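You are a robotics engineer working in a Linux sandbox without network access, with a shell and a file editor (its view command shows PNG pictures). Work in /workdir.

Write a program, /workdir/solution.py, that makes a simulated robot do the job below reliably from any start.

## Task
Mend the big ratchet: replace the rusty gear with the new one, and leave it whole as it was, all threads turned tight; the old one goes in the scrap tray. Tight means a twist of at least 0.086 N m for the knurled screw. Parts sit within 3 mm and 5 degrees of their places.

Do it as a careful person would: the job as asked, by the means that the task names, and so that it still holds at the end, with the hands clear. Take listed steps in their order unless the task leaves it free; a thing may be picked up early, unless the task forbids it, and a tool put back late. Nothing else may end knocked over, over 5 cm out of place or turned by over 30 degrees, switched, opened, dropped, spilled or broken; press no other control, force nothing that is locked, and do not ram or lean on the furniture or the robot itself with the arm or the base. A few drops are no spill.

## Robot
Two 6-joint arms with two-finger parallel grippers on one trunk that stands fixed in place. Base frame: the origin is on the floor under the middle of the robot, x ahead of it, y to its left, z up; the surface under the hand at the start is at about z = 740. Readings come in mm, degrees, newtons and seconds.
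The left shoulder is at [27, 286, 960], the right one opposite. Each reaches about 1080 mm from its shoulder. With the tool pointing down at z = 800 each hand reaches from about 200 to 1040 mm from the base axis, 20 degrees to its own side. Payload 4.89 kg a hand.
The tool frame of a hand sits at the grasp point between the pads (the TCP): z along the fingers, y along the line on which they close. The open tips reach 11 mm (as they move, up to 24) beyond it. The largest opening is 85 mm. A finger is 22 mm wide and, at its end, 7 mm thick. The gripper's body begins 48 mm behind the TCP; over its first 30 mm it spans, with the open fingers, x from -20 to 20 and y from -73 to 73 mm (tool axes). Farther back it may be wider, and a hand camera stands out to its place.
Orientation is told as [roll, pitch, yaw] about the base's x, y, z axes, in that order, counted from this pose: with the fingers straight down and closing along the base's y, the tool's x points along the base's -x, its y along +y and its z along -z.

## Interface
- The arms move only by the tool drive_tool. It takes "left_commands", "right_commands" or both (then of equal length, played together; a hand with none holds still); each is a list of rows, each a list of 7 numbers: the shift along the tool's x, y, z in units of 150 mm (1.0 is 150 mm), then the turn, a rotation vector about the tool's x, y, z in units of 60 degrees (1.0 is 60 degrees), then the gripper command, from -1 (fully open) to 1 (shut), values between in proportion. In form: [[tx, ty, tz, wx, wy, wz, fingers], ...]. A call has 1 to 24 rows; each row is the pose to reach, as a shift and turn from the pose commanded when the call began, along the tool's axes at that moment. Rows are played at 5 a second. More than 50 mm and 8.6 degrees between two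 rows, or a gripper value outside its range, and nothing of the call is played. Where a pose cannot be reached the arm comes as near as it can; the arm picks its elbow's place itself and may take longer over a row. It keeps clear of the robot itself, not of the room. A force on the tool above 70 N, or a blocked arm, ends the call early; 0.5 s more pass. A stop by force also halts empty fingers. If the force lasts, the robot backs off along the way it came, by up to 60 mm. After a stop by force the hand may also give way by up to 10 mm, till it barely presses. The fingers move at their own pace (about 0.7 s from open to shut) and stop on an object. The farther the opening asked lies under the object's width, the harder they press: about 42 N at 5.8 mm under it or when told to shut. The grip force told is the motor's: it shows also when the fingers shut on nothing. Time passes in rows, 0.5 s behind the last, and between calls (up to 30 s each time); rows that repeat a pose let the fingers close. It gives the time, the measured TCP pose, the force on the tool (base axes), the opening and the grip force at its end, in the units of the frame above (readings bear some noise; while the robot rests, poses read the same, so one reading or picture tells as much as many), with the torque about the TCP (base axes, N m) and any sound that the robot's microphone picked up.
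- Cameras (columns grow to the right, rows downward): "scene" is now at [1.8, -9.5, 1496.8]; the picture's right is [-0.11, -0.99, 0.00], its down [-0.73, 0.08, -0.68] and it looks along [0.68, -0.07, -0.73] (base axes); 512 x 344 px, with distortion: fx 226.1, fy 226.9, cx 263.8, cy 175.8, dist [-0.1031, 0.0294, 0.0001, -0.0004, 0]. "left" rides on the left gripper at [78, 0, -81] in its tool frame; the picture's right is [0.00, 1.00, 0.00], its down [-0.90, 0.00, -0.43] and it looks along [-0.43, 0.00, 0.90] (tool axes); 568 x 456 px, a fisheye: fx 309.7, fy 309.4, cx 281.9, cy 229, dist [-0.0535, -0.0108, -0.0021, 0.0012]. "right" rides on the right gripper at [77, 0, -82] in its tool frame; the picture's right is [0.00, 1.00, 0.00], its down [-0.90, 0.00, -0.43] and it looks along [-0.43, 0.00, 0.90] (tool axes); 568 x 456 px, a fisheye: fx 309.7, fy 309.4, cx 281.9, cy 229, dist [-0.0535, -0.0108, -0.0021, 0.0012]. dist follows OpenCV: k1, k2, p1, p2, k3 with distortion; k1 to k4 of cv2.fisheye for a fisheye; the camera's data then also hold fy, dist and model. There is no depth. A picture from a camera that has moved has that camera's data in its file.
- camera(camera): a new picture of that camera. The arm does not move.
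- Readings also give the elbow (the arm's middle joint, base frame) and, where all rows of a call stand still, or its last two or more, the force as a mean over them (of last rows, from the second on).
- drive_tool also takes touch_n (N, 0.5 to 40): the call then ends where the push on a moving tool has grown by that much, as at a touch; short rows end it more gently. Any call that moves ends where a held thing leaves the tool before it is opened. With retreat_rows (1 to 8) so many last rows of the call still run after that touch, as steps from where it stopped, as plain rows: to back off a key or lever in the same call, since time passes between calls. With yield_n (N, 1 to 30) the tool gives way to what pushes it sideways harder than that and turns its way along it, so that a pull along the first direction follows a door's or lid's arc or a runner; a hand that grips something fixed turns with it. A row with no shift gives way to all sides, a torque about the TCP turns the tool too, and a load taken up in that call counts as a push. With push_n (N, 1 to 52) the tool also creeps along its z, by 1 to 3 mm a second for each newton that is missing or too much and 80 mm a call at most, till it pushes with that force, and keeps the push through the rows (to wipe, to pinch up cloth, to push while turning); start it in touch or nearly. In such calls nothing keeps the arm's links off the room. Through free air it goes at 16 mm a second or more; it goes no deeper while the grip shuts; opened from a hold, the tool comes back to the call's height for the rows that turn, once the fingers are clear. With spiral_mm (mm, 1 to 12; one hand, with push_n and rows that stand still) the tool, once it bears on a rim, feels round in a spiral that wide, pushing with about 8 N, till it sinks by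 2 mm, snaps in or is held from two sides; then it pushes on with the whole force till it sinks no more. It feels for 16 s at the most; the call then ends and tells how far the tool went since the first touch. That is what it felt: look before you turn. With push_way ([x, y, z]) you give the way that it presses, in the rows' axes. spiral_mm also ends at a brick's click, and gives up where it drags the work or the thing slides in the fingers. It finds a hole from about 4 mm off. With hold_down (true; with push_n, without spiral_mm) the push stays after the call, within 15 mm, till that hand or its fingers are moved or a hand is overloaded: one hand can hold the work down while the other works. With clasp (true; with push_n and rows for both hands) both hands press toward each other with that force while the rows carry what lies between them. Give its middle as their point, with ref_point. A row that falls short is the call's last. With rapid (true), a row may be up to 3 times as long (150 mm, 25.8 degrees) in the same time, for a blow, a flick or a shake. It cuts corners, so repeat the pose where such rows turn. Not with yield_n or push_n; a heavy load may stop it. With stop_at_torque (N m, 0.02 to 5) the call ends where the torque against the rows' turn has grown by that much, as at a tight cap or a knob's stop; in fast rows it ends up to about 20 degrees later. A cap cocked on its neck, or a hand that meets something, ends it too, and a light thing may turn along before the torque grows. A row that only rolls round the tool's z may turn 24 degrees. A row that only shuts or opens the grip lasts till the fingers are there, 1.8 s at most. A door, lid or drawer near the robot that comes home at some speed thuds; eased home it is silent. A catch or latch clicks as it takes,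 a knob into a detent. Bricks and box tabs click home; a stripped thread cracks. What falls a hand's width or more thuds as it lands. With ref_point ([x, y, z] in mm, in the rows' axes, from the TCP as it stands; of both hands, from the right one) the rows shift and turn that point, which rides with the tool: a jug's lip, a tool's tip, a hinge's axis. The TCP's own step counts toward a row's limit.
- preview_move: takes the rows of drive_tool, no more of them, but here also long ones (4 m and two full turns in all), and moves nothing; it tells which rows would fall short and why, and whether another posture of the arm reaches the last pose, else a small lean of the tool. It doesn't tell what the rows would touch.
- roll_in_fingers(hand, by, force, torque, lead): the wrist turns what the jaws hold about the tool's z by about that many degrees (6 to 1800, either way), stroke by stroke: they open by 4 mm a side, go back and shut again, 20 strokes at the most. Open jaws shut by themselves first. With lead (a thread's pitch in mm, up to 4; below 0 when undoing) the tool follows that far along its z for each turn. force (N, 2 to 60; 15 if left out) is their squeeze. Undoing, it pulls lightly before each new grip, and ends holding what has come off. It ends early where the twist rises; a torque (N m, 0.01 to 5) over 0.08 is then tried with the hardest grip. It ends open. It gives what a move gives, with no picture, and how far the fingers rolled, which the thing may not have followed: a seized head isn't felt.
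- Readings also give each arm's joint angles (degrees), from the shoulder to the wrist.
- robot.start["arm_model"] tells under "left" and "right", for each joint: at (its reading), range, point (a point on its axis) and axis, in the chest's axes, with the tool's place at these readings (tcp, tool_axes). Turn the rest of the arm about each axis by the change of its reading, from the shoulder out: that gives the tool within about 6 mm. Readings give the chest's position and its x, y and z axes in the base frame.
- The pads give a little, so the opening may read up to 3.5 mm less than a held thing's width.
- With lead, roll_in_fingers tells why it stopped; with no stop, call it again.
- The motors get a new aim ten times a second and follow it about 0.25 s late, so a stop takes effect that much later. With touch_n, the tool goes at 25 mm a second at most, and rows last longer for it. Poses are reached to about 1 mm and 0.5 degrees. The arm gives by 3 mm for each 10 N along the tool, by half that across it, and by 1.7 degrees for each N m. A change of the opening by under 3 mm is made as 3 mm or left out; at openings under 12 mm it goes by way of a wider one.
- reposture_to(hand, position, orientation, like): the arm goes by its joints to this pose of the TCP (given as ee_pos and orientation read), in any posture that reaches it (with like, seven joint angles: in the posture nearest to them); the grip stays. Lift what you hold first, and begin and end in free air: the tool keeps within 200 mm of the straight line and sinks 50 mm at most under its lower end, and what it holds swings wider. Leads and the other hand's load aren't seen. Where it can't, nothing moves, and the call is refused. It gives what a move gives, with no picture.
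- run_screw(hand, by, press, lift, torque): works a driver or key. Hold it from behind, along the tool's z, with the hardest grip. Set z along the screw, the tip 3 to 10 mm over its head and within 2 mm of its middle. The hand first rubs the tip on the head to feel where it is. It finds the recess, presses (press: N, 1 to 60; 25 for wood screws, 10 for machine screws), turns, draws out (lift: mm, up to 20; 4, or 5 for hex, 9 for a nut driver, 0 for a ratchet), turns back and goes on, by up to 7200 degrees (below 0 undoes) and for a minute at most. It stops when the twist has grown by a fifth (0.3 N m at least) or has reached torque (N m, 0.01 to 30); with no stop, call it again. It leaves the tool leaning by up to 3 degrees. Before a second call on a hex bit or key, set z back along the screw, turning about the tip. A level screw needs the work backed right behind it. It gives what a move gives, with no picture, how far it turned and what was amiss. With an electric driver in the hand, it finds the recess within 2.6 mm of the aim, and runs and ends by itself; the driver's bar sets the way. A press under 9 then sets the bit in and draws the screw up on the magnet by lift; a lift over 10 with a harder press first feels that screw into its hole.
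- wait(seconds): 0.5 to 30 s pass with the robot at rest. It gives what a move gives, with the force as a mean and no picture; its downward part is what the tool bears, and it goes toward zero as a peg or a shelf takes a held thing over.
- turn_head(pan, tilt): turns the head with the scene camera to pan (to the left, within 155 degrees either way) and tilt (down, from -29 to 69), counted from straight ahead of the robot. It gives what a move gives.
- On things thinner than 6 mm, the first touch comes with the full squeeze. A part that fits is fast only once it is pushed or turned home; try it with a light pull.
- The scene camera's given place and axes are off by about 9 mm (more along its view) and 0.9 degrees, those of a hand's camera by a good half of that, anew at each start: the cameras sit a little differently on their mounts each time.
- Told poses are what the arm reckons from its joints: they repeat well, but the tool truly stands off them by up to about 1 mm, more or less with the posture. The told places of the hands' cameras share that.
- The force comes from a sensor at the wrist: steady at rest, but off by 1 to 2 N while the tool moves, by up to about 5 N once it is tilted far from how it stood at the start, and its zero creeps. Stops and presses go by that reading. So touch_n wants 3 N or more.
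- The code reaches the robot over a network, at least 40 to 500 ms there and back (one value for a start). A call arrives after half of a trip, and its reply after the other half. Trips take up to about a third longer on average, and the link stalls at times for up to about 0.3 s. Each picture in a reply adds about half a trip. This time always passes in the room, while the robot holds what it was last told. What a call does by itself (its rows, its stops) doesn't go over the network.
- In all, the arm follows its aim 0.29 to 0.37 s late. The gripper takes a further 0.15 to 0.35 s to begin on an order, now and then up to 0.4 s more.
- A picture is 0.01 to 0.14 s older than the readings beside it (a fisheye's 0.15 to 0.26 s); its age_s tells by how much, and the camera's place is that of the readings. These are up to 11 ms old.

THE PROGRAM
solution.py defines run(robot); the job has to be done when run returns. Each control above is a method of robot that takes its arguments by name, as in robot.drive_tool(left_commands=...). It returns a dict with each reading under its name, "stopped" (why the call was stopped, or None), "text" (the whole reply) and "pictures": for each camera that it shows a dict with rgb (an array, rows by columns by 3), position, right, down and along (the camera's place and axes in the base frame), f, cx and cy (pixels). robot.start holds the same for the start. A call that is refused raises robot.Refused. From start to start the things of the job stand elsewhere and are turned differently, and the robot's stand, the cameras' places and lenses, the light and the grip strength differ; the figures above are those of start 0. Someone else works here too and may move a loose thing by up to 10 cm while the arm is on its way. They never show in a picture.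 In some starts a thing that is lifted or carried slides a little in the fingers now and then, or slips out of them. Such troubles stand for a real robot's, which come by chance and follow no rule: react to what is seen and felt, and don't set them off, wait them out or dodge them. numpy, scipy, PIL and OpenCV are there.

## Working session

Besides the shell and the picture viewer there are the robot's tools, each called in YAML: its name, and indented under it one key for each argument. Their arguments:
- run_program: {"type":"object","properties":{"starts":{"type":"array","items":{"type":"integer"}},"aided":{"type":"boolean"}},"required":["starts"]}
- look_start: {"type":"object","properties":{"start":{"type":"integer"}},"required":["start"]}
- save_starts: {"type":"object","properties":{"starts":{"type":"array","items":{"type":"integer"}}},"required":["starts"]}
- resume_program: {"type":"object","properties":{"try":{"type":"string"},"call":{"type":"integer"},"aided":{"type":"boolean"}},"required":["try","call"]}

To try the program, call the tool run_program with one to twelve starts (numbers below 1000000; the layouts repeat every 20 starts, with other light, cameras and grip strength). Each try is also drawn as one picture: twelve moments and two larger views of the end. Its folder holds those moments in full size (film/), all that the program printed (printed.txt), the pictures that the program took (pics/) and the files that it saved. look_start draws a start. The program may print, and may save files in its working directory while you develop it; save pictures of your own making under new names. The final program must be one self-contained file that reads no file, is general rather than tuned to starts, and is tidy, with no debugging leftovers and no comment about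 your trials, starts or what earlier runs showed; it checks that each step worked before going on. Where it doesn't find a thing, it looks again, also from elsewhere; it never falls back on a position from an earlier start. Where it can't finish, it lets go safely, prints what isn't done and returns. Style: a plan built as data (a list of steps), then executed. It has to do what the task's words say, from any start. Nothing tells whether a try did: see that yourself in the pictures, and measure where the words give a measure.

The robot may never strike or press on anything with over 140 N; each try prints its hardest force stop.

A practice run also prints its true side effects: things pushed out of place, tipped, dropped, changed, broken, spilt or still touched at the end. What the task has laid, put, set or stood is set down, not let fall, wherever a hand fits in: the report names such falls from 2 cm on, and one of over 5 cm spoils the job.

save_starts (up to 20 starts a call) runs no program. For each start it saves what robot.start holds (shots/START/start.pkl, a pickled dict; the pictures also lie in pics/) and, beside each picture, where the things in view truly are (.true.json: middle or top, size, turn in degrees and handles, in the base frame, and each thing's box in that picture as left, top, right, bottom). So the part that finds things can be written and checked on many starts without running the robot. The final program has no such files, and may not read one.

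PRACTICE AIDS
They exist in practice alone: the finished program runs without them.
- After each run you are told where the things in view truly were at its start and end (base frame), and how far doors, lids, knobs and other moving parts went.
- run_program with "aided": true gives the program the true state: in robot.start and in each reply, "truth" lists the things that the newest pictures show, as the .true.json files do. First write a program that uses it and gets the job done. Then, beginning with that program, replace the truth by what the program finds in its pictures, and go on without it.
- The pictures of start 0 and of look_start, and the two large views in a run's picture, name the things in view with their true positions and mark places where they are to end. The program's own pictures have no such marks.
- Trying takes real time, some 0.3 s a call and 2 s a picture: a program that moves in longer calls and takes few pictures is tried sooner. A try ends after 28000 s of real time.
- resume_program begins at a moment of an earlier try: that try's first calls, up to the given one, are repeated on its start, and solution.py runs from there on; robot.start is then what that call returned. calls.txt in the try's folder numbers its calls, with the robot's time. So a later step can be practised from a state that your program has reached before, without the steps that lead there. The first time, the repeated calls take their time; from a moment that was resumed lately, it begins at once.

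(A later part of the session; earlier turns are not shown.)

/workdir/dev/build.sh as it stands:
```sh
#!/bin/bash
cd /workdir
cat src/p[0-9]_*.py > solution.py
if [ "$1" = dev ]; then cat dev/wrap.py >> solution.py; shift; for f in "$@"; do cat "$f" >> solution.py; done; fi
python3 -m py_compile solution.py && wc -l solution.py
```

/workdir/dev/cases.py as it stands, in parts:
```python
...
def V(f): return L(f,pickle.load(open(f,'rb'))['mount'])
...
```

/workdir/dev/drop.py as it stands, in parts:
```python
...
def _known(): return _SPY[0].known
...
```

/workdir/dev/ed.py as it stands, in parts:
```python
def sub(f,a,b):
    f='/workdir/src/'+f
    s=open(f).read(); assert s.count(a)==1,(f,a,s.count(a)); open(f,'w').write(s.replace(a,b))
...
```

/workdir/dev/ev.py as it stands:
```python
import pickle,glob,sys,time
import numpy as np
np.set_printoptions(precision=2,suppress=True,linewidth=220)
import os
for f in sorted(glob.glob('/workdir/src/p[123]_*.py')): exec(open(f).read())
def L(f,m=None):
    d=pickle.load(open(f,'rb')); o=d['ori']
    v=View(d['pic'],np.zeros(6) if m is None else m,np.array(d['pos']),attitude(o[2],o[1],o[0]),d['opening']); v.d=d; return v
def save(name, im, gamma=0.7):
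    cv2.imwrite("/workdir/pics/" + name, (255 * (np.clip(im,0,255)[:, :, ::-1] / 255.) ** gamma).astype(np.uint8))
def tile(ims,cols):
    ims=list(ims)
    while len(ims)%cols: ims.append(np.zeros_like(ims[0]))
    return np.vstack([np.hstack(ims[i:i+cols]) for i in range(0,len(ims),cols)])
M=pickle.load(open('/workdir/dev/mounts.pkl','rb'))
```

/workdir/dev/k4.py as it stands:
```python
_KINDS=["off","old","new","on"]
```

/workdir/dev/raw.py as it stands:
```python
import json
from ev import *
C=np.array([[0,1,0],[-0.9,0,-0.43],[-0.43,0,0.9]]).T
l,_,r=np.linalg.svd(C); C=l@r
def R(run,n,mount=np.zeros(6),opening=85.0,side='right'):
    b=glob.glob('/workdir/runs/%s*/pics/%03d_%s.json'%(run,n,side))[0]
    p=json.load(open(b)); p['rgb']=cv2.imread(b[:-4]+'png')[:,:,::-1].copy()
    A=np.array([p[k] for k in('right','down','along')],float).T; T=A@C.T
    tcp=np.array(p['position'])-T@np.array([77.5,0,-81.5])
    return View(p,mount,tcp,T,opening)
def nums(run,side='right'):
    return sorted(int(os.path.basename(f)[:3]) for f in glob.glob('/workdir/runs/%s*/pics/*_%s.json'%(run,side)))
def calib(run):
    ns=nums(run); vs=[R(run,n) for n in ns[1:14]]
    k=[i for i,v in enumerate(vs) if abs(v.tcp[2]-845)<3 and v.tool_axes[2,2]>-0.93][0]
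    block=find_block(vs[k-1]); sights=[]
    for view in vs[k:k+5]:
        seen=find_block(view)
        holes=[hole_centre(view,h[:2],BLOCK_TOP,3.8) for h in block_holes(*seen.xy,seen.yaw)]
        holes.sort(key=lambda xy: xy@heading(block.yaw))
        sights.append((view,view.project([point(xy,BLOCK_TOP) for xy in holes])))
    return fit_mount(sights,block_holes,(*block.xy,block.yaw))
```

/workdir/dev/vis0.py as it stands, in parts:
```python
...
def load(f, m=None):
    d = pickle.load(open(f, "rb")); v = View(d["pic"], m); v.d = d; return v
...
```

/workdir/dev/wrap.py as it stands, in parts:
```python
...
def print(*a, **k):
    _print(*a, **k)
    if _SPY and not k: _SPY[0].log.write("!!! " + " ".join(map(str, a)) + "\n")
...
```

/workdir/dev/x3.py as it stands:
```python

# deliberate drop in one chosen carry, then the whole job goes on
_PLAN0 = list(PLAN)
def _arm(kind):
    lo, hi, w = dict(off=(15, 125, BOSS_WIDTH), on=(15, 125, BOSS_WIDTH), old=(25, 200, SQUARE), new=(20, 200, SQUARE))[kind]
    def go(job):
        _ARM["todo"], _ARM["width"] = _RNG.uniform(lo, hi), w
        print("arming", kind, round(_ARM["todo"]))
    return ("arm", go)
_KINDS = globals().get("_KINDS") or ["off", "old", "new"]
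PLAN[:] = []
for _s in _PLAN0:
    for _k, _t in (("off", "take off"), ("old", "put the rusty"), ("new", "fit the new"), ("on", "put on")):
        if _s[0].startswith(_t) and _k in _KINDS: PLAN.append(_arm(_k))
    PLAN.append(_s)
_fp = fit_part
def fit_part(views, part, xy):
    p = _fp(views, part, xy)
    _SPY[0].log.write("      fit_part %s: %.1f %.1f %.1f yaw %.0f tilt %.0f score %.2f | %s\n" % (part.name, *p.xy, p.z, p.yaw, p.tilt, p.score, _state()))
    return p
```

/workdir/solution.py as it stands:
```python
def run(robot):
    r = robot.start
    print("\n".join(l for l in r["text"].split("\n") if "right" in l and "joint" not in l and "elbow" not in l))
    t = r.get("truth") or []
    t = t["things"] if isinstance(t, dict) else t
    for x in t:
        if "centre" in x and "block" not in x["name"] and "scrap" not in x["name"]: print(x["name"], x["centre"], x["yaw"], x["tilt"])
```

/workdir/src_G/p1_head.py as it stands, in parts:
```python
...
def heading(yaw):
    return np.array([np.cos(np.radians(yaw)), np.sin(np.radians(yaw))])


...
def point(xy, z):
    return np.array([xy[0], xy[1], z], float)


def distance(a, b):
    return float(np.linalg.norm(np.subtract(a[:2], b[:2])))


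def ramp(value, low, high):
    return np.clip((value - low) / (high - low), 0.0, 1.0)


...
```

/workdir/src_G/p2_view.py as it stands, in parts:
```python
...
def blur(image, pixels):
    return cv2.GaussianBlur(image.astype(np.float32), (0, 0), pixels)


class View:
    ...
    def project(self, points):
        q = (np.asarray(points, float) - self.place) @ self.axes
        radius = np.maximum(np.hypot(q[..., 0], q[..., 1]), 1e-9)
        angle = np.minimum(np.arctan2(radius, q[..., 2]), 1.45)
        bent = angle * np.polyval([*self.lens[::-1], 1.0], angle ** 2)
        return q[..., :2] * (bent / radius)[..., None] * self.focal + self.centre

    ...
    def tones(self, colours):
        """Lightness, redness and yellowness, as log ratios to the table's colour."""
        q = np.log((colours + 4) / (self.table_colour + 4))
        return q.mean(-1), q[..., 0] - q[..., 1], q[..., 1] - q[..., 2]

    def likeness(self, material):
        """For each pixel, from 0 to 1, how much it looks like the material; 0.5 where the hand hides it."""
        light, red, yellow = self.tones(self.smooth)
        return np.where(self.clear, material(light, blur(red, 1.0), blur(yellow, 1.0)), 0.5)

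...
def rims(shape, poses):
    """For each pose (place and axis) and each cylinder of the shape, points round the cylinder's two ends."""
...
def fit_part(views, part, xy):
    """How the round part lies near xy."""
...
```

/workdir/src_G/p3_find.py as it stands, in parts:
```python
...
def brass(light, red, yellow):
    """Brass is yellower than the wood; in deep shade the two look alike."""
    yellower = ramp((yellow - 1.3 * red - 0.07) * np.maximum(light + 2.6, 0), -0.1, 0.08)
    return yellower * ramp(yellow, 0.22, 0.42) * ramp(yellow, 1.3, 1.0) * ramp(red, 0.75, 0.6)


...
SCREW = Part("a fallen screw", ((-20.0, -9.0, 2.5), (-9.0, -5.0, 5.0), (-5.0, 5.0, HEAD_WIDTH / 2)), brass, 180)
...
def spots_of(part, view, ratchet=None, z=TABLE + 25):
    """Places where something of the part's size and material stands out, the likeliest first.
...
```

resume_program:
  try: "037_start124"
  call: 292
  aided: true

```text
start 124: the program ran to its end; ended at 502 s after 0 calls; force stops 0; side effects: none; picture: runs/043_start124/film.png
truly, at the start (base frame, mm): new gear middle [579.0, -32.0, 771.0], turned 129.0 degrees; ratchet cover middle [680.0, -77.0, 797.0], turned -90.0 degrees; knurled screw middle [680.0, -93.0, 796.0], turned -90.0 degrees; knurled screw middle [680.0, -130.0, 796.0], turned -90.0 degrees; rusty gear middle [680.0, -40.0, 794.0], turned -90.0 degrees; scrap top [698.0, 127.0, 744.0], turned -92.0 degrees; screw block middle [565.0, -290.0, 750.0], turned -90.0 degrees; scrap tray middle [698.0, 127.0, 756.0], turned -92.0 degrees; leaflet middle [921.0, -196.0, 873.0], turned -90.0 degrees; gear block middle [555.0, -170.0, 746.0], turned -90.0 degrees
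truly, at the end (base frame, mm): new gear middle [680.0, -40.0, 795.0], turned 92.0 degrees; ratchet cover middle [679.0, -77.0, 797.0], turned -91.0 degrees; knurled screw middle [688.0, -83.0, 804.0], turned -42.0 degrees; knurled screw middle [682.0, -133.0, 801.0], turned 15.0 degrees; rusty gear middle [698.0, 129.0, 775.0], turned -90.0 degrees; scrap top [698.0, 127.0, 744.0], turned -92.0 degrees; gear block middle [555.0, -170.0, 746.0], turned -90.0 degrees; leaflet middle [921.0, -196.0, 873.0], turned -90.0 degrees; screw block middle [565.0, -290.0, 750.0], turned -90.0 degrees; scrap tray middle [698.0, 127.0, 756.0], turned -92.0 degrees

new gear [680.0, -40.0, 795.0] 92.0 0
ratchet cover [679.0, -77.0, 797.0] -91.0 0
knurled screw [688.0, -83.0, 804.0] -42.0 90
knurled screw [682.0, -133.0, 801.0] 15.0 34
rusty gear [698.0, 129.0, 775.0] -90.0 0
leaflet [921.0, -196.0, 873.0] -90.0 0
```

```bash
cd /workdir/dev; cat > r2.py <<'E'
from raw import *
run,a,b=sys.argv[1],int(sys.argv[2]),int(sys.argv[3]); st=int(sys.argv[4]) if len(sys.argv)>4 else 1
ims=[]
for n in [n for n in nums(run) if a<=n<=b][::st][:24]:
    v=R(run,n); im=cv2.resize(v.rgb[:340,54:514],(276,204),interpolation=cv2.INTER_AREA).copy()
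    cv2.putText(im,"%d %d,%d"%(n,*v.tcp[:2]),(4,16),0,0.5,(255,255,0),1); ims.append(im)
save('m.png',tile(ims,6))
E
python3 -c "
from raw import *
print(nums('037_start124'))"; python3 r2.py 037_start124 318 900 3
```

```text
[0, 5, 8, 12, 16, 19, 23, 27, 30, 34, 39, 42, 45, 160, 163, 167, 184, 187, 241, 244, 247, 250, 255, 258, 261, 264, 267, 271, 274, 278, 292, 295, 298, 302, 306, 310, 325, 328, 332, 335, 338, 342, 345, 348, 351, 374, 378, 381, 384, 387, 390, 394, 397, 412, 416, 419, 422, 426, 429, 432, 436, 439, 442, 445, 448, 451, 454, 457, 461, 464, 467, 470, 473, 476, 479, 483, 486, 490, 493, 496, 499, 502, 505, 508, 512, 515, 519, 522, 525, 528, 531, 534, 537, 540, 544, 547, 550, 553, 557, 560, 563, 566, 570, 574, 577, 580, 583, 586, 589, 593, 596, 599, 602, 605, 609, 612, 615, 618, 621, 624, 627, 643, 646, 650, 653, 656, 659, 662, 665, 668, 671, 674, 679, 682, 685, 689, 692, 695, 698, 701, 704, 707, 710, 714, 717, 720, 723, 726, 729, 732, 735, 738, 741, 744, 747, 750, 753, 769, 772, 796, 799, 802, 805, 926, 929, 932, 936, 946, 949, 952, 957]
```

View /workdir/pics/m.png

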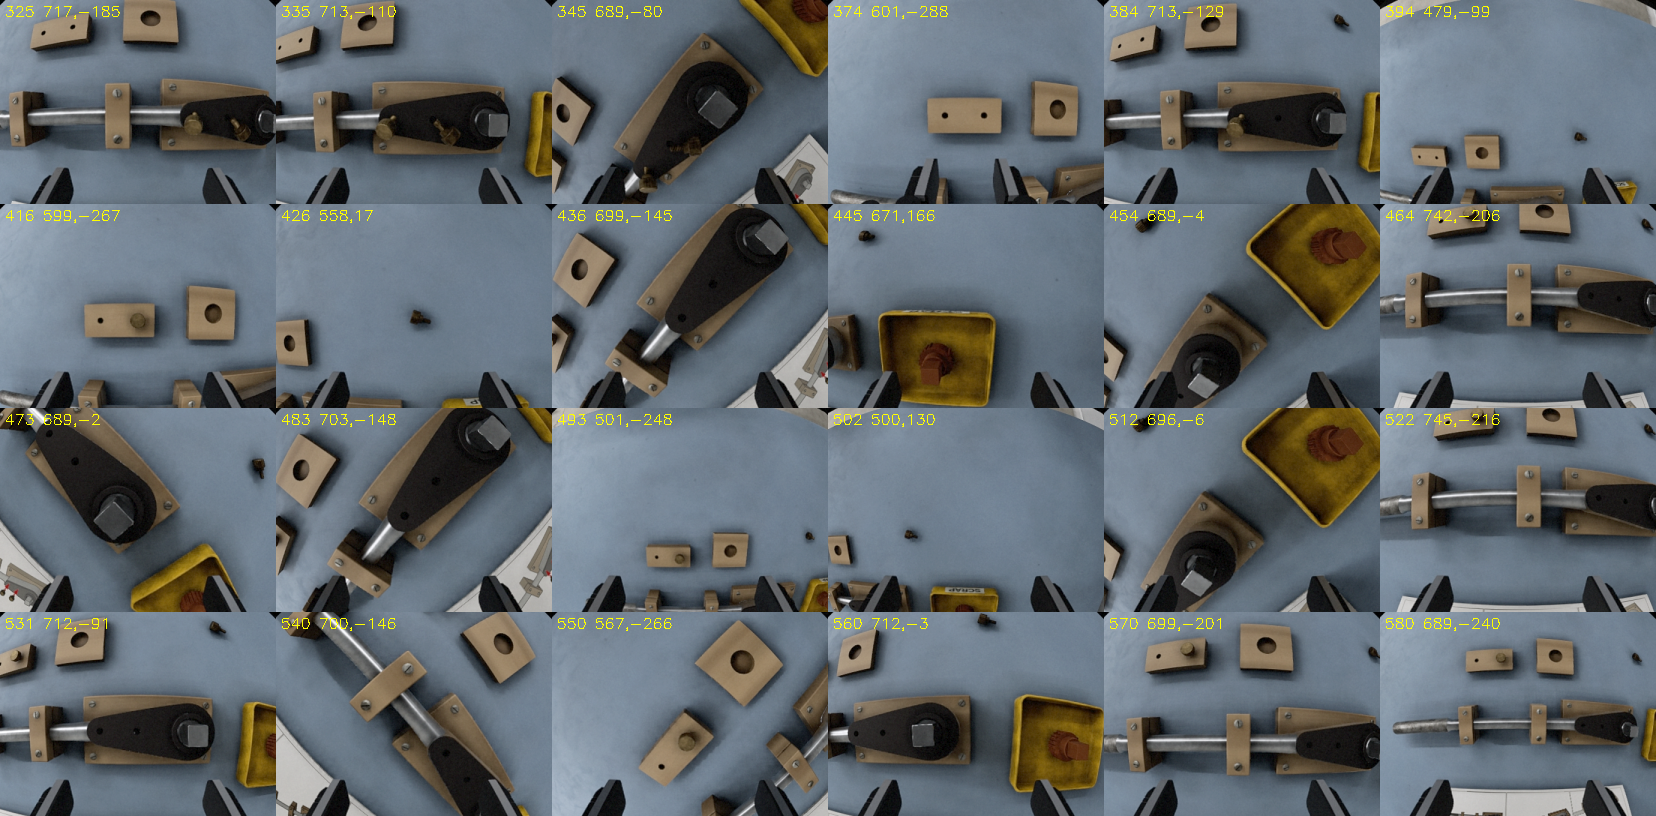

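```bash
cd /workdir/dev; cat > r3.py <<'E'
from raw import *
run='037_start124'; m=calib(run); rat=Pose(np.array([680.,-40]),-90.,790.)
v=R(run,426,m); 
xy=np.array([523.,17.]); ims=[]
for n in (384,394,422,426,429,432,502,643,646,650,653,656):
    v=R(run,n,m); c=v.project(point(xy,748)).astype(int)
    sp=[s.xy.round() for s in spots_of(SCREW,v,rat)]
    print(n,v.tcp,sp, v.table_colour)
    if not (20<c[0]<548 and 20<c[1]<436): continue
    cut=lambda im:cv2.resize(cv2.copyMakeBorder(im,100,100,100,100,0)[c[1]+60:c[1]+140,c[0]+60:c[0]+140],None,fx=2.5,fy=2.5,interpolation=cv2.INTER_CUBIC)
    lk=np.dstack([v.likeness(brass)*255]*3).astype(np.uint8)
    ims.append(np.vstack([cut(v.rgb),cut(lk)]))
    if n==426:
        l,r,y=v.tones(v.smooth); r,y=blur(r,1),blur(y,1); w=np.s_[c[1]-30:c[1]+30,c[0]-30:c[0]+30]; k=(r+y)[w]>0.6
        for a in (l,r,y,y-1.3*r-0.07): print(np.percentile(a[w][k],[5,25,50,75,95]))
save('m.png',tile(ims,8))
E
python3 r3.py; cat bd4.py | head -60
```

```text
384 [ 713.64 -129.44  884.27] [array([ 692., -136.]), array([ 704., -200.])] [ 77.77  93.17 109.45]
394 [479.07 -99.64 998.47] [array([634., 164.]), array([ 714., -138.]), array([658., -14.]), array([ 556., -164.])] [ 91.86 109.32 128.36]
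422 [ 566.   -264.12  858.51] [array([ 566., -265.]), array([ 556., -175.])] [ 83.01  99.27 116.98]
426 [558.88  17.95 883.5 ] [array([656., -18.])] [ 77.77  94.32 111.97]
[-2.6  -2.33 -2.07 -1.73 -1.34]
[0.32 0.42 0.49 0.53 0.62]
[0.32 0.44 0.56 0.71 0.86]
[-0.4  -0.21 -0.11 -0.01  0.13]
429 [713.15 -91.35 883.39] [array([ 707., -203.]), array([ 655., -337.]), array([ 561., -273.]), array([ 697., -347.])] [ 80.93  96.85 113.68]
432 [ 713.33 -129.83  883.09] [array([ 561., -271.]), array([ 655., -335.]), array([ 699., -145.])] [ 78.14  93.55 109.88]
502 [500.72 130.63 999.2 ] [array([697.,  -4.])] [ 81.92  98.91 117.2 ]
643 [713.91 -92.79 873.59] [array([ 700., -148.]), array([ 706., -204.])] [ 79.    94.68 111.21]
646 [680.4  -92.56 858.92] [array([ 715., -209.]), array([ 661., -209.])] [ 74.1   89.4  105.31]
650 [ 714.63 -110.75  873.83] [array([ 562., -274.]), array([ 700., -148.]), array([ 708., -202.]), array([ 654., -338.]), array([ 698., -342.])] [ 79.83  95.56 112.15]
653 [ 714.55 -110.71  873.59] [array([ 562., -273.]), array([ 654., -339.]), array([ 704., -201.]), array([ 694., -341.]), array([ 700., -149.])] [ 81.6   97.59 114.45]
656 [ 599.47 -288.65  872.91] [array([ 566., -264.])] [107.36 126.62 146.72]
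from fp import *
def warm(l,r,y): return ramp(y, 0.22, 0.42) * ramp(y, 1.3, 1.0) * ramp(r, 0.75, 0.6)
def m1(l,r,y): return ramp((y-1.3*r-0.07)*np.maximum(l+2.6,0),-0.1,0.08)*warm(l,r,y)
def m2(l,r,y): return ramp(y-1.1*r-0.08*l,0.16,0.3)*warm(l,r,y)
def m3(l,r,y): return ramp(y-0.8*r-0.11*l,0.28,0.44)*warm(l,r,y)
def m4(l,r,y): return np.maximum(ramp(y-1.3*r,0.03,0.12),ramp(l,-1.2,-2.2))*warm(l,r,y)
MS=dict(old=brass,m1=m1,m2=m2,m3=m3,m4=m4)
def job4(a):
    (fs,p0,t),m=a; cv2.setNumThreads(1); vs=[V(f) for f in fs]; part=SCREW._replace(material=MS[m]); kn=vs[-1].d['known']
    xy=vs[1].tcp[:2]
    sp=[s.xy for s in spots_of(part,vs[0],Pose(np.array(kn['gear block'][:2])+(125,130),-90.)) if distance(s.xy,xy)<30]
    if sp: xy=min(sp,key=lambda s:distance(s,xy))
    p=fit_part(vs,part,xy)
    ax=point(np.sin(np.radians(p.tilt))*heading(p.yaw),np.cos(np.radians(p.tilt))); mid=point(p.xy,p.z)-7.5*ax
    return p.score,bool(sp),distance(t,mid),abs(mid[2]-t[2]),abs(p.tilt-t[4]),p
if __name__=='__main__':
    res=pickle.load(open('bd.pkl','rb'))
    out={}
    for m in sys.argv[1:]:
        o=out[m]=Pool(2).map(job4,[(r,m) for r in res])
        T=[x for x,r in zip(o,res) if distance(r[2],V(r[0][1]).tcp)<14]; F=[x for x,r in zip(o,res) if x[2]>18]
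        print(m,'true n',len(T),'nospot',sum(not x[1] for x in T),'badpose',sum(x[2]>3.5 or x[3]>3.5 or x[4]>15 for x in T),np.sort([x[0] for x in T])[:14],'median %.2f'%np.median([x[0] for x in T]))
        print('   false n',len(F),'spot',sum(x[1] for x in F),np.sort([x[0] for x in F if x[1]])[::-1][:14],flush=True)
    pickle.dump(out,open('bd4.pkl','wb'))
```

View /workdir/pics/m.png

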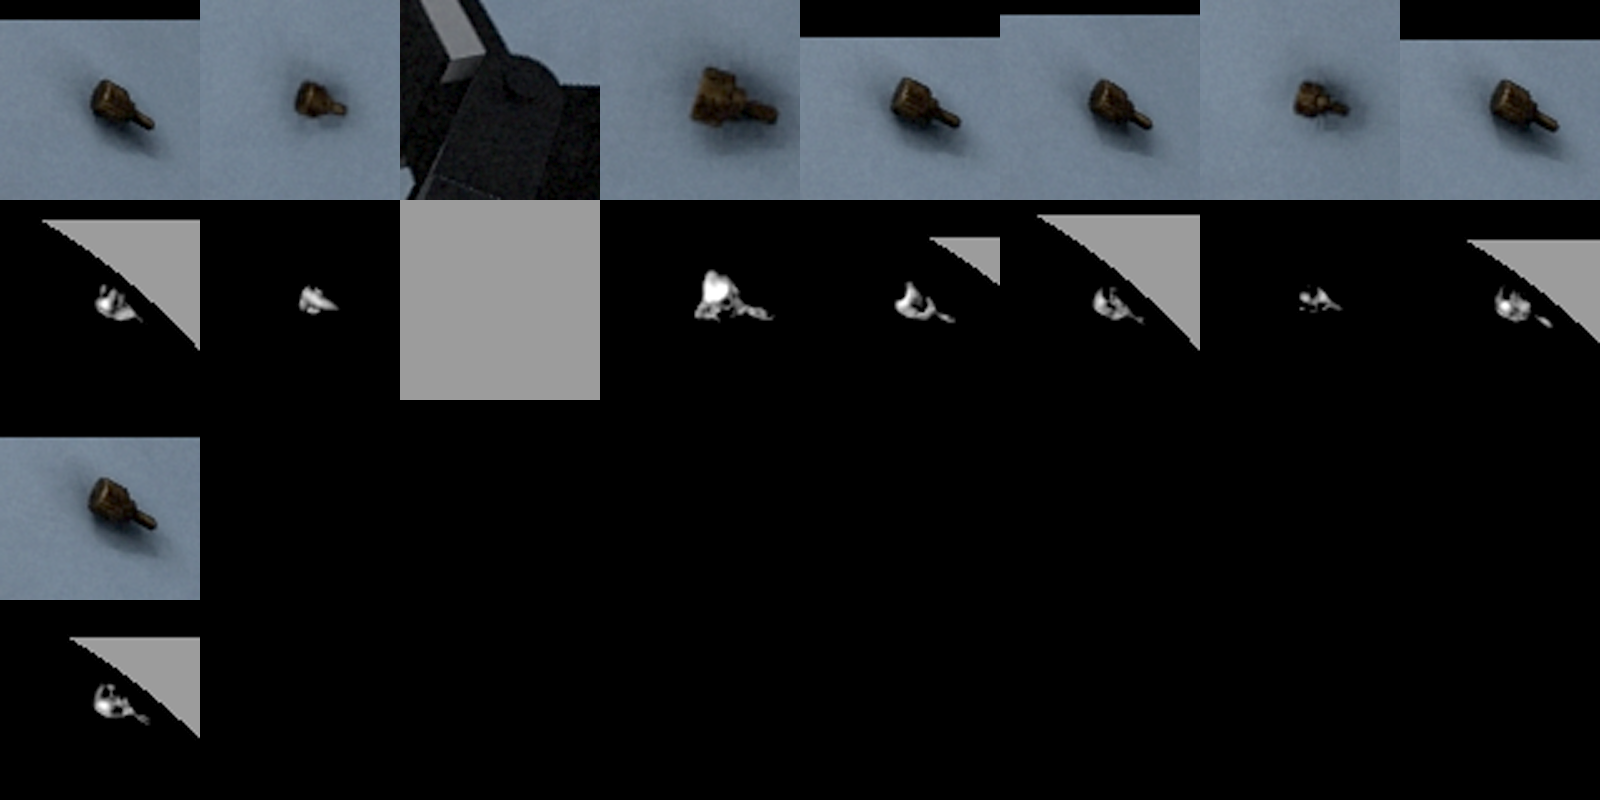

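```bash
cd /workdir; cat > /tmp/e.py <<'E'
def sub(f,a,b):
    s=open('/workdir/src/'+f).read(); assert s.count(a)==1,(f,a,s.count(a)); open('/workdir/src/'+f,'w').write(s.replace(a,b))
sub('p3_find.py','''    """Brass is yellower than the wood; in deep shade the two look alike."""
    yellower = ramp((yellow - 1.3 * red - 0.07) * np.maximum(light + 2.6, 0), -0.1, 0.08)
    return yellower * ramp(yellow, 0.22, 0.42) * ramp(yellow, 1.3, 1.0) * ramp(red, 0.75, 0.6)
''','''    """Brass is yellower than the wood; tarnished, it is known by being a small brown patch on its own."""
    brown = ramp(yellow, 0.22, 0.42) * ramp(yellow, 1.3, 1.0) * ramp(red, 0.75, 0.6)
    yellower = ramp((yellow - 1.3 * red - 0.07) * np.maximum(light + 2.6, 0), -0.1, 0.08)
    return brown * np.maximum(yellower, ramp(blur(brown, 40), 0.22, 0.15))
''')
E
python3 /tmp/e.py; cd dev; python3 r3.py | cut -c1-150 | grep '^[0-9]'; time python3 bd4.py m1 old
```

```text
384 [ 713.64 -129.44  884.27] [array([532.,  12.]), array([ 692., -136.]), array([646.,  -8.]), array([716.,  -8.]), array([716., -48.]), array([ 704.
394 [479.07 -99.64 998.47] [array([518.,  16.]), array([634., 164.]), array([ 574., -318.]), array([ 714., -138.]), array([634.,  -8.]), array([ 548.,
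422 [ 566.   -264.12  858.51] [array([ 566., -265.]), array([ 556., -175.]), array([ 742., -317.])] [ 83.01  99.27 116.98]
426 [558.88  17.95 883.5 ] [array([522.,  22.]), array([656., -18.]), array([632.,  94.])] [ 77.77  94.32 111.97]
429 [713.15 -91.35 883.39] [array([533.,  13.]), array([649.,  -7.]), array([713.,  -7.]), array([ 707., -203.]), array([715., -53.]), array([ 655., -
432 [ 713.33 -129.83  883.09] [array([531.,  11.]), array([ 561., -271.]), array([645.,  -9.]), array([715.,  -9.]), array([643., -35.]), array([715.,
502 [500.72 130.63 999.2 ] [array([519.,  28.]), array([685.,   2.]), array([705.,  -2.]), array([ 523., -126.]), array([731.,  68.]), array([649.,   
643 [713.91 -92.79 873.59] [array([532.,  14.]), array([648.,  -8.]), array([712.,  -6.]), array([ 700., -148.]), array([714., -60.]), array([ 706., -
646 [680.4  -92.56 858.92] [array([ 715., -209.]), array([ 713., -147.]), array([ 661., -209.])] [ 74.1   89.4  105.31]
650 [ 714.63 -110.75  873.83] [array([532.,  12.]), array([646.,  -8.]), array([714.,  -8.]), array([ 700., -148.]), array([716., -58.]), array([ 708.
653 [ 714.55 -110.71  873.59] [array([532.,  11.]), array([646.,  -9.]), array([714.,  -7.]), array([ 654., -339.]), array([ 560., -271.]), array([716
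656 [ 599.47 -288.65  872.91] [array([ 566., -264.]), array([ 646., -218.])] [107.36 126.62 146.72]
m1 true n 50 nospot 2 badpose 14 [0.79 0.79 0.81 0.89 0.91 1.06 1.06 1.12 1.14 1.14 1.15 1.16 1.17 1.18] median 1.32
   false n 75 spot 34 [0.91 0.9  0.89 0.86 0.86 0.86 0.84 0.84 0.83 0.82 0.82 0.81 0.81 0.8 ]
old true n 50 nospot 2 badpose 12 [0.81 0.82 0.84 0.88 0.91 1.08 1.08 1.13 1.14 1.15 1.16 1.17 1.19 1.19] median 1.36
   false n 78 spot 54 [1.08 1.01 1.   1.   0.99 0.98 0.98 0.94 0.94 0.94 0.94 0.94 0.93 0.93]
real	5m10.661s
user	9m57.328s
sys	0m4.722s
```

```bash
cd /workdir; cat > /tmp/e.py <<'E'
def sub(f,a,b):
    s=open('/workdir/src/'+f).read(); assert s.count(a)==1,(f,a,s.count(a)); open('/workdir/src/'+f,'w').write(s.replace(a,b))
sub('p3_find.py','''    return brown * np.maximum(yellower, ramp(blur(brown, 40), 0.22, 0.15))
''','''    patches = ndimage.label(brown > 0.1)[0]
    return brown * np.maximum(yellower, np.bincount(patches.ravel())[patches] < 2000)
''')
E
python3 /tmp/e.py; cd dev; python3 r3.py | sed 's/array//g' | cut -c1-170 | grep '^[0-9]'; time python3 bd4.py old
```

```text
384 [ 713.64 -129.44  884.27] [([532.,  12.]), ([ 692., -136.]), ([ 704., -200.])] [ 77.77  93.17 109.45]
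394 [479.07 -99.64 998.47] [([518.,  16.]), ([ 712., -134.]), ([ 642., -198.]), ([634., 164.]), ([ 704., -204.]), ([ 546., -248.]), ([ 574., -318.]), ([ 702., -220.]), ([
422 [ 566.   -264.12  858.51] [([ 566., -265.]), ([ 556., -175.])] [ 83.01  99.27 116.98]
426 [558.88  17.95 883.5 ] [([522.,  22.]), ([ 574., -238.]), ([ 550., -232.]), ([656., -18.]), ([632.,  94.])] [ 77.77  94.32 111.97]
429 [713.15 -91.35 883.39] [([533.,  13.]), ([ 707., -203.]), ([ 655., -337.]), ([ 561., -273.]), ([ 697., -347.])] [ 80.93  96.85 113.68]
432 [ 713.33 -129.83  883.09] [([531.,  11.]), ([ 561., -271.]), ([ 655., -335.]), ([ 699., -145.])] [ 78.14  93.55 109.88]
502 [500.72 130.63 999.2 ] [([519.,  28.]), ([ 633., -106.]), ([ 663., -224.]), ([685.,   2.]), ([ 643., -184.]), ([705.,  -2.]), ([ 661., -144.]), ([ 525., -128.]), ([ 5
643 [713.91 -92.79 873.59] [([532.,  14.]), ([ 700., -148.]), ([ 706., -204.])] [ 79.    94.68 111.21]
646 [680.4  -92.56 858.92] [([ 715., -209.]), ([ 711., -149.]), ([ 661., -209.])] [ 74.1   89.4  105.31]
650 [ 714.63 -110.75  873.83] [([532.,  12.]), ([ 562., -274.]), ([ 700., -148.]), ([ 708., -202.]), ([ 654., -338.]), ([ 698., -342.])] [ 79.83  95.56 112.15]
653 [ 714.55 -110.71  873.59] [([532.,  11.]), ([ 562., -273.]), ([ 654., -339.]), ([ 704., -201.]), ([ 694., -341.]), ([ 700., -149.])] [ 81.6   97.59 114.45]
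656 [ 599.47 -288.65  872.91] [([ 566., -264.])] [107.36 126.62 146.72]
old true n 50 nospot 2 badpose 9 [0.79 0.81 0.85 0.88 0.92 1.06 1.23 1.25 1.32 1.33 1.36 1.37 1.37 1.37] median 1.44
   false n 76 spot 47 [1.12 1.11 1.   0.99 0.98 0.94 0.94 0.94 0.93 0.93 0.92 0.91 0.9  0.9 ]
real	2m35.347s
user	4m59.227s
sys	0m2.352s
```

```bash
cd /workdir/dev; cat > bd6.py <<'E'
from fp import *
res=pickle.load(open('bd.pkl','rb')); o=pickle.load(open('bd4.pkl','rb'))['old']
F=sorted([(x,r) for x,r in zip(o,res) if x[2]>18 and x[1]],key=lambda a:-a[0][0])[:5]
T=sorted([(x,r) for x,r in zip(o,res) if distance(r[2],V(r[0][1]).tcp)<14],key=lambda a:a[0][0])[:6]
cols=[]
for x,r in F+T:
    p=x[5]; ims=[]; print(r[0][0][-26:],np.round(x[:5],2),p.xy,round(p.z),r[2])
    for f in r[0]:
        v=V(f); c=v.project(point(p.xy,p.z)).astype(int); im=v.rgb.copy()
        ax=point(np.sin(np.radians(p.tilt))*heading(p.yaw),np.cos(np.radians(p.tilt)))
        for cyl in rims(SCREW.shape,np.array([[*p.xy,p.z,*ax]]))[0]: cv2.polylines(im,[cv2.convexHull(v.project(cyl).astype(np.int32))],1,(0,255,0))
        cut=lambda im:cv2.copyMakeBorder(im,200,200,200,200,0)[c[1]+130:c[1]+270,c[0]+130:c[0]+270]
        ims+= [cut(im),cut(np.dstack([v.likeness(brass)*255]*3).astype(np.uint8))]
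    cols.append(np.vstack(ims))
save('m.png',np.hstack(cols))
E
python3 bd6.py
```

```text
/runs/026_start47/v227.pkl [  1.12   1.    31.76   9.01 116.1 ] [ 655.88 -109.89] 787 (630.0, -87.0, 800.0, 5.0, 3)
runs/027_start41/v1185.pkl [ 1.11  1.   36.06 22.92 15.07] [ 709.48 -207.96] 775 (695.0, -171.0, 747.0, -124.0, 67)
runs/027_start47/v4400.pkl [ 1.    1.   24.95 12.85  5.93] [ 654.75 -110.92] 790 (633.0, -98.0, 802.0, 8.0, 87)
runs/027_start40/v2033.pkl [ 0.99  1.   28.23 15.94  8.49] [ 756.35 -260.97] 785 (731.0, -247.0, 802.0, 1.0, 88)
runs/027_start40/v1803.pkl [ 0.98  1.   28.23 15.85  3.97] [ 755.7  -261.33] 786 (731.0, -247.0, 802.0, 1.0, 88)
runs/027_start47/v5872.pkl [ 0.79  1.   20.    1.46  1.44] [ 633.64 -117.66] 803 (639.0, -106.0, 802.0, 10.0, 90)
runs/027_start47/v5943.pkl [ 0.81  0.   20.89  1.49  2.72] [ 633.45 -118.53] 804 (639.0, -106.0, 802.0, 10.0, 90)
/runs/027_start41/v211.pkl [  0.85   1.     5.95   6.21 107.75] [ 701.44 -171.18] 746 (695.0, -171.0, 747.0, -124.0, 67)
runs/027_start41/v2299.pkl [ 0.88  1.   21.78 20.86 83.04] [ 701.81 -152.  ] 761 (695.0, -171.0, 747.0, -124.0, 67)
runs/027_start41/v1863.pkl [ 0.92  1.    8.11  7.07 99.91] [ 704.8 -170.7] 747 (695.0, -171.0, 747.0, -124.0, 67)
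runs/027_start47/v6435.pkl [ 1.06  1.    7.57  7.98 77.44] [ 640.94 -115.37] 801 (639.0, -109.0, 802.0, 11.0, 87)
```

View /workdir/pics/m.png

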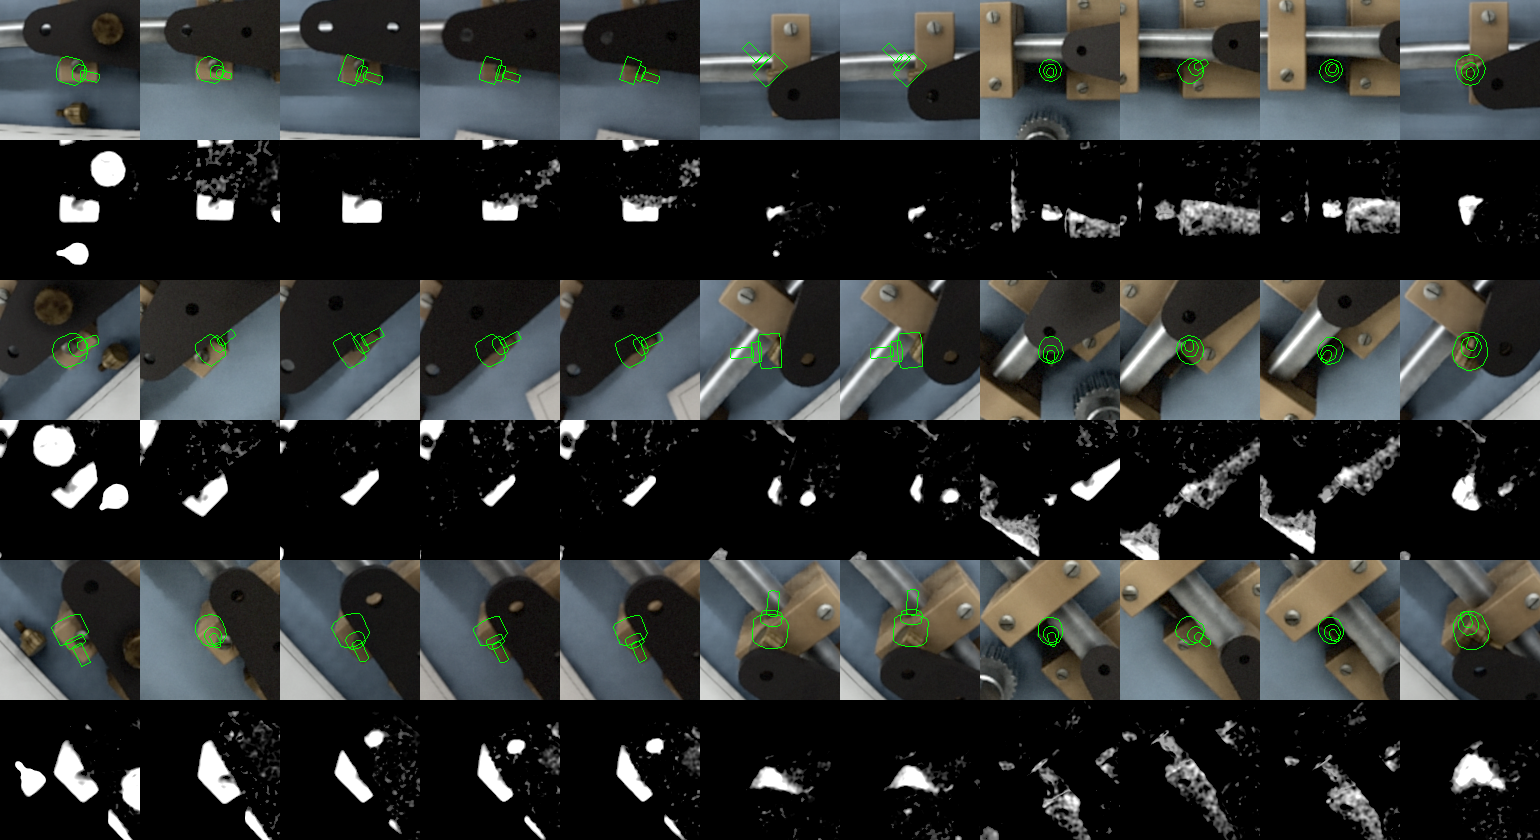

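```bash
cd /workdir; cat > /tmp/e.py <<'E'
def sub(f,a,b):
    s=open('/workdir/src/'+f).read(); assert s.count(a)==1,(f,a,s.count(a)); open('/workdir/src/'+f,'w').write(s.replace(a,b))
sub('p3_find.py','''    return brown * np.maximum(yellower, np.bincount(patches.ravel())[patches] < 2000)
''','''    tarnished = (np.bincount(patches.ravel())[patches] < 2000) * ramp(light, -0.7, -1.3)
    return brown * np.maximum(yellower, tarnished)
''')
sub('p3_find.py','by being a small brown patch on its own','as a small, dark brown patch on its own')
E
python3 /tmp/e.py; cd dev; python3 r3.py | sed 's/array//g' | cut -c1-170 | grep '^[0-9]'; time python3 bd4.py old; cat > r4.py <<'E'
from raw import *
run='037_start124'; m=calib(run)
for ns,xy in (((342,345,348),(688,-80)),((384,387,390),(682,-135))):
    print(fit_part([R(run,n,m) for n in ns],SCREW,np.array(xy,float)))
for n in (741,744,747,750,753): print(n,R(run,n).tcp)
E
python3 r4.py
```

```text
384 [ 713.64 -129.44  884.27] [([532.,  12.]), ([ 692., -136.]), ([ 704., -200.])] [ 77.77  93.17 109.45]
394 [479.07 -99.64 998.47] [([518.,  16.]), ([ 712., -134.]), ([634., 164.]), ([ 672., -198.]), ([658., -14.]), ([ 706., -198.]), ([ 556., -164.]), ([ 546., -242.])] [ 91
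422 [ 566.   -264.12  858.51] [([ 566., -265.]), ([ 556., -175.])] [ 83.01  99.27 116.98]
426 [558.88  17.95 883.5 ] [([522.,  22.]), ([ 574., -238.]), ([ 550., -232.]), ([656., -18.])] [ 77.77  94.32 111.97]
429 [713.15 -91.35 883.39] [([533.,  13.]), ([ 707., -203.]), ([ 655., -337.]), ([ 561., -273.]), ([ 697., -347.])] [ 80.93  96.85 113.68]
432 [ 713.33 -129.83  883.09] [([531.,  11.]), ([ 561., -271.]), ([ 655., -335.]), ([ 699., -145.])] [ 78.14  93.55 109.88]
502 [500.72 130.63 999.2 ] [([ 553., -158.]), ([519.,  28.]), ([ 569., -234.]), ([ 551., -234.]), ([ 661., -202.]), ([ 651., -184.]), ([685.,   2.]), ([ 665., -146.]), ([
643 [713.91 -92.79 873.59] [([532.,  14.]), ([ 700., -148.]), ([ 706., -204.])] [ 79.    94.68 111.21]
646 [680.4  -92.56 858.92] [([ 715., -209.]), ([ 661., -209.])] [ 74.1   89.4  105.31]
650 [ 714.63 -110.75  873.83] [([532.,  12.]), ([ 562., -274.]), ([ 700., -148.]), ([ 708., -202.]), ([ 654., -338.]), ([ 698., -342.])] [ 79.83  95.56 112.15]
653 [ 714.55 -110.71  873.59] [([532.,  11.]), ([ 562., -273.]), ([ 654., -339.]), ([ 704., -201.]), ([ 694., -341.]), ([ 700., -149.])] [ 81.6   97.59 114.45]
656 [ 599.47 -288.65  872.91] [([ 566., -264.])] [107.36 126.62 146.72]
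old true n 50 nospot 2 badpose 10 [0.79 0.81 0.85 0.88 0.92 1.06 1.23 1.25 1.26 1.27 1.31 1.32 1.33 1.33] median 1.43
   false n 75 spot 46 [0.94 0.93 0.92 0.92 0.9  0.9  0.89 0.89 0.89 0.88 0.88 0.88 0.88 0.88]
Lie(xy=array([691.89, -76.64]), yaw=51.06713917386657, z=np.float64(802.9477685883719), score=np.float64(1.1337343342166117), tilt=np.float64(93.63940146393524))
Lie(xy=array([ 686.04, -134.22]), yaw=-28.8434512654191, z=np.float64(806.8980065740064), score=np.float64(1.4595359011805413), tilt=np.float64(33.01660911282976))
741 [553.09  27.89 883.37]
744 [520.87  22.81 858.61]
747 [521.17  22.63 858.83]
750 [480.32 -99.13 999.15]
753 [ 600.37 -289.27  873.77]
real	2m31.957s
user	4m52.680s
sys	0m2.250s
```

```bash
cd /workdir; cat > dev/x5.py <<'E'

# development: a hint that is 65 mm off the new gear
def _hint(job):
    x, y = _known()["new gear"][:2]
    job.new_gear = [Pose(np.array([x + 35.0, y + 55.0]), 0.0)]
PLAN.insert([k for k, s in enumerate(PLAN) if s[0].startswith("fit the new")][0], ("hint", _hint))
E
dev/build.sh dev dev/drop.py dev/k4.py dev/x3.py dev/x5.py
```

```text
1410 solution.py
```

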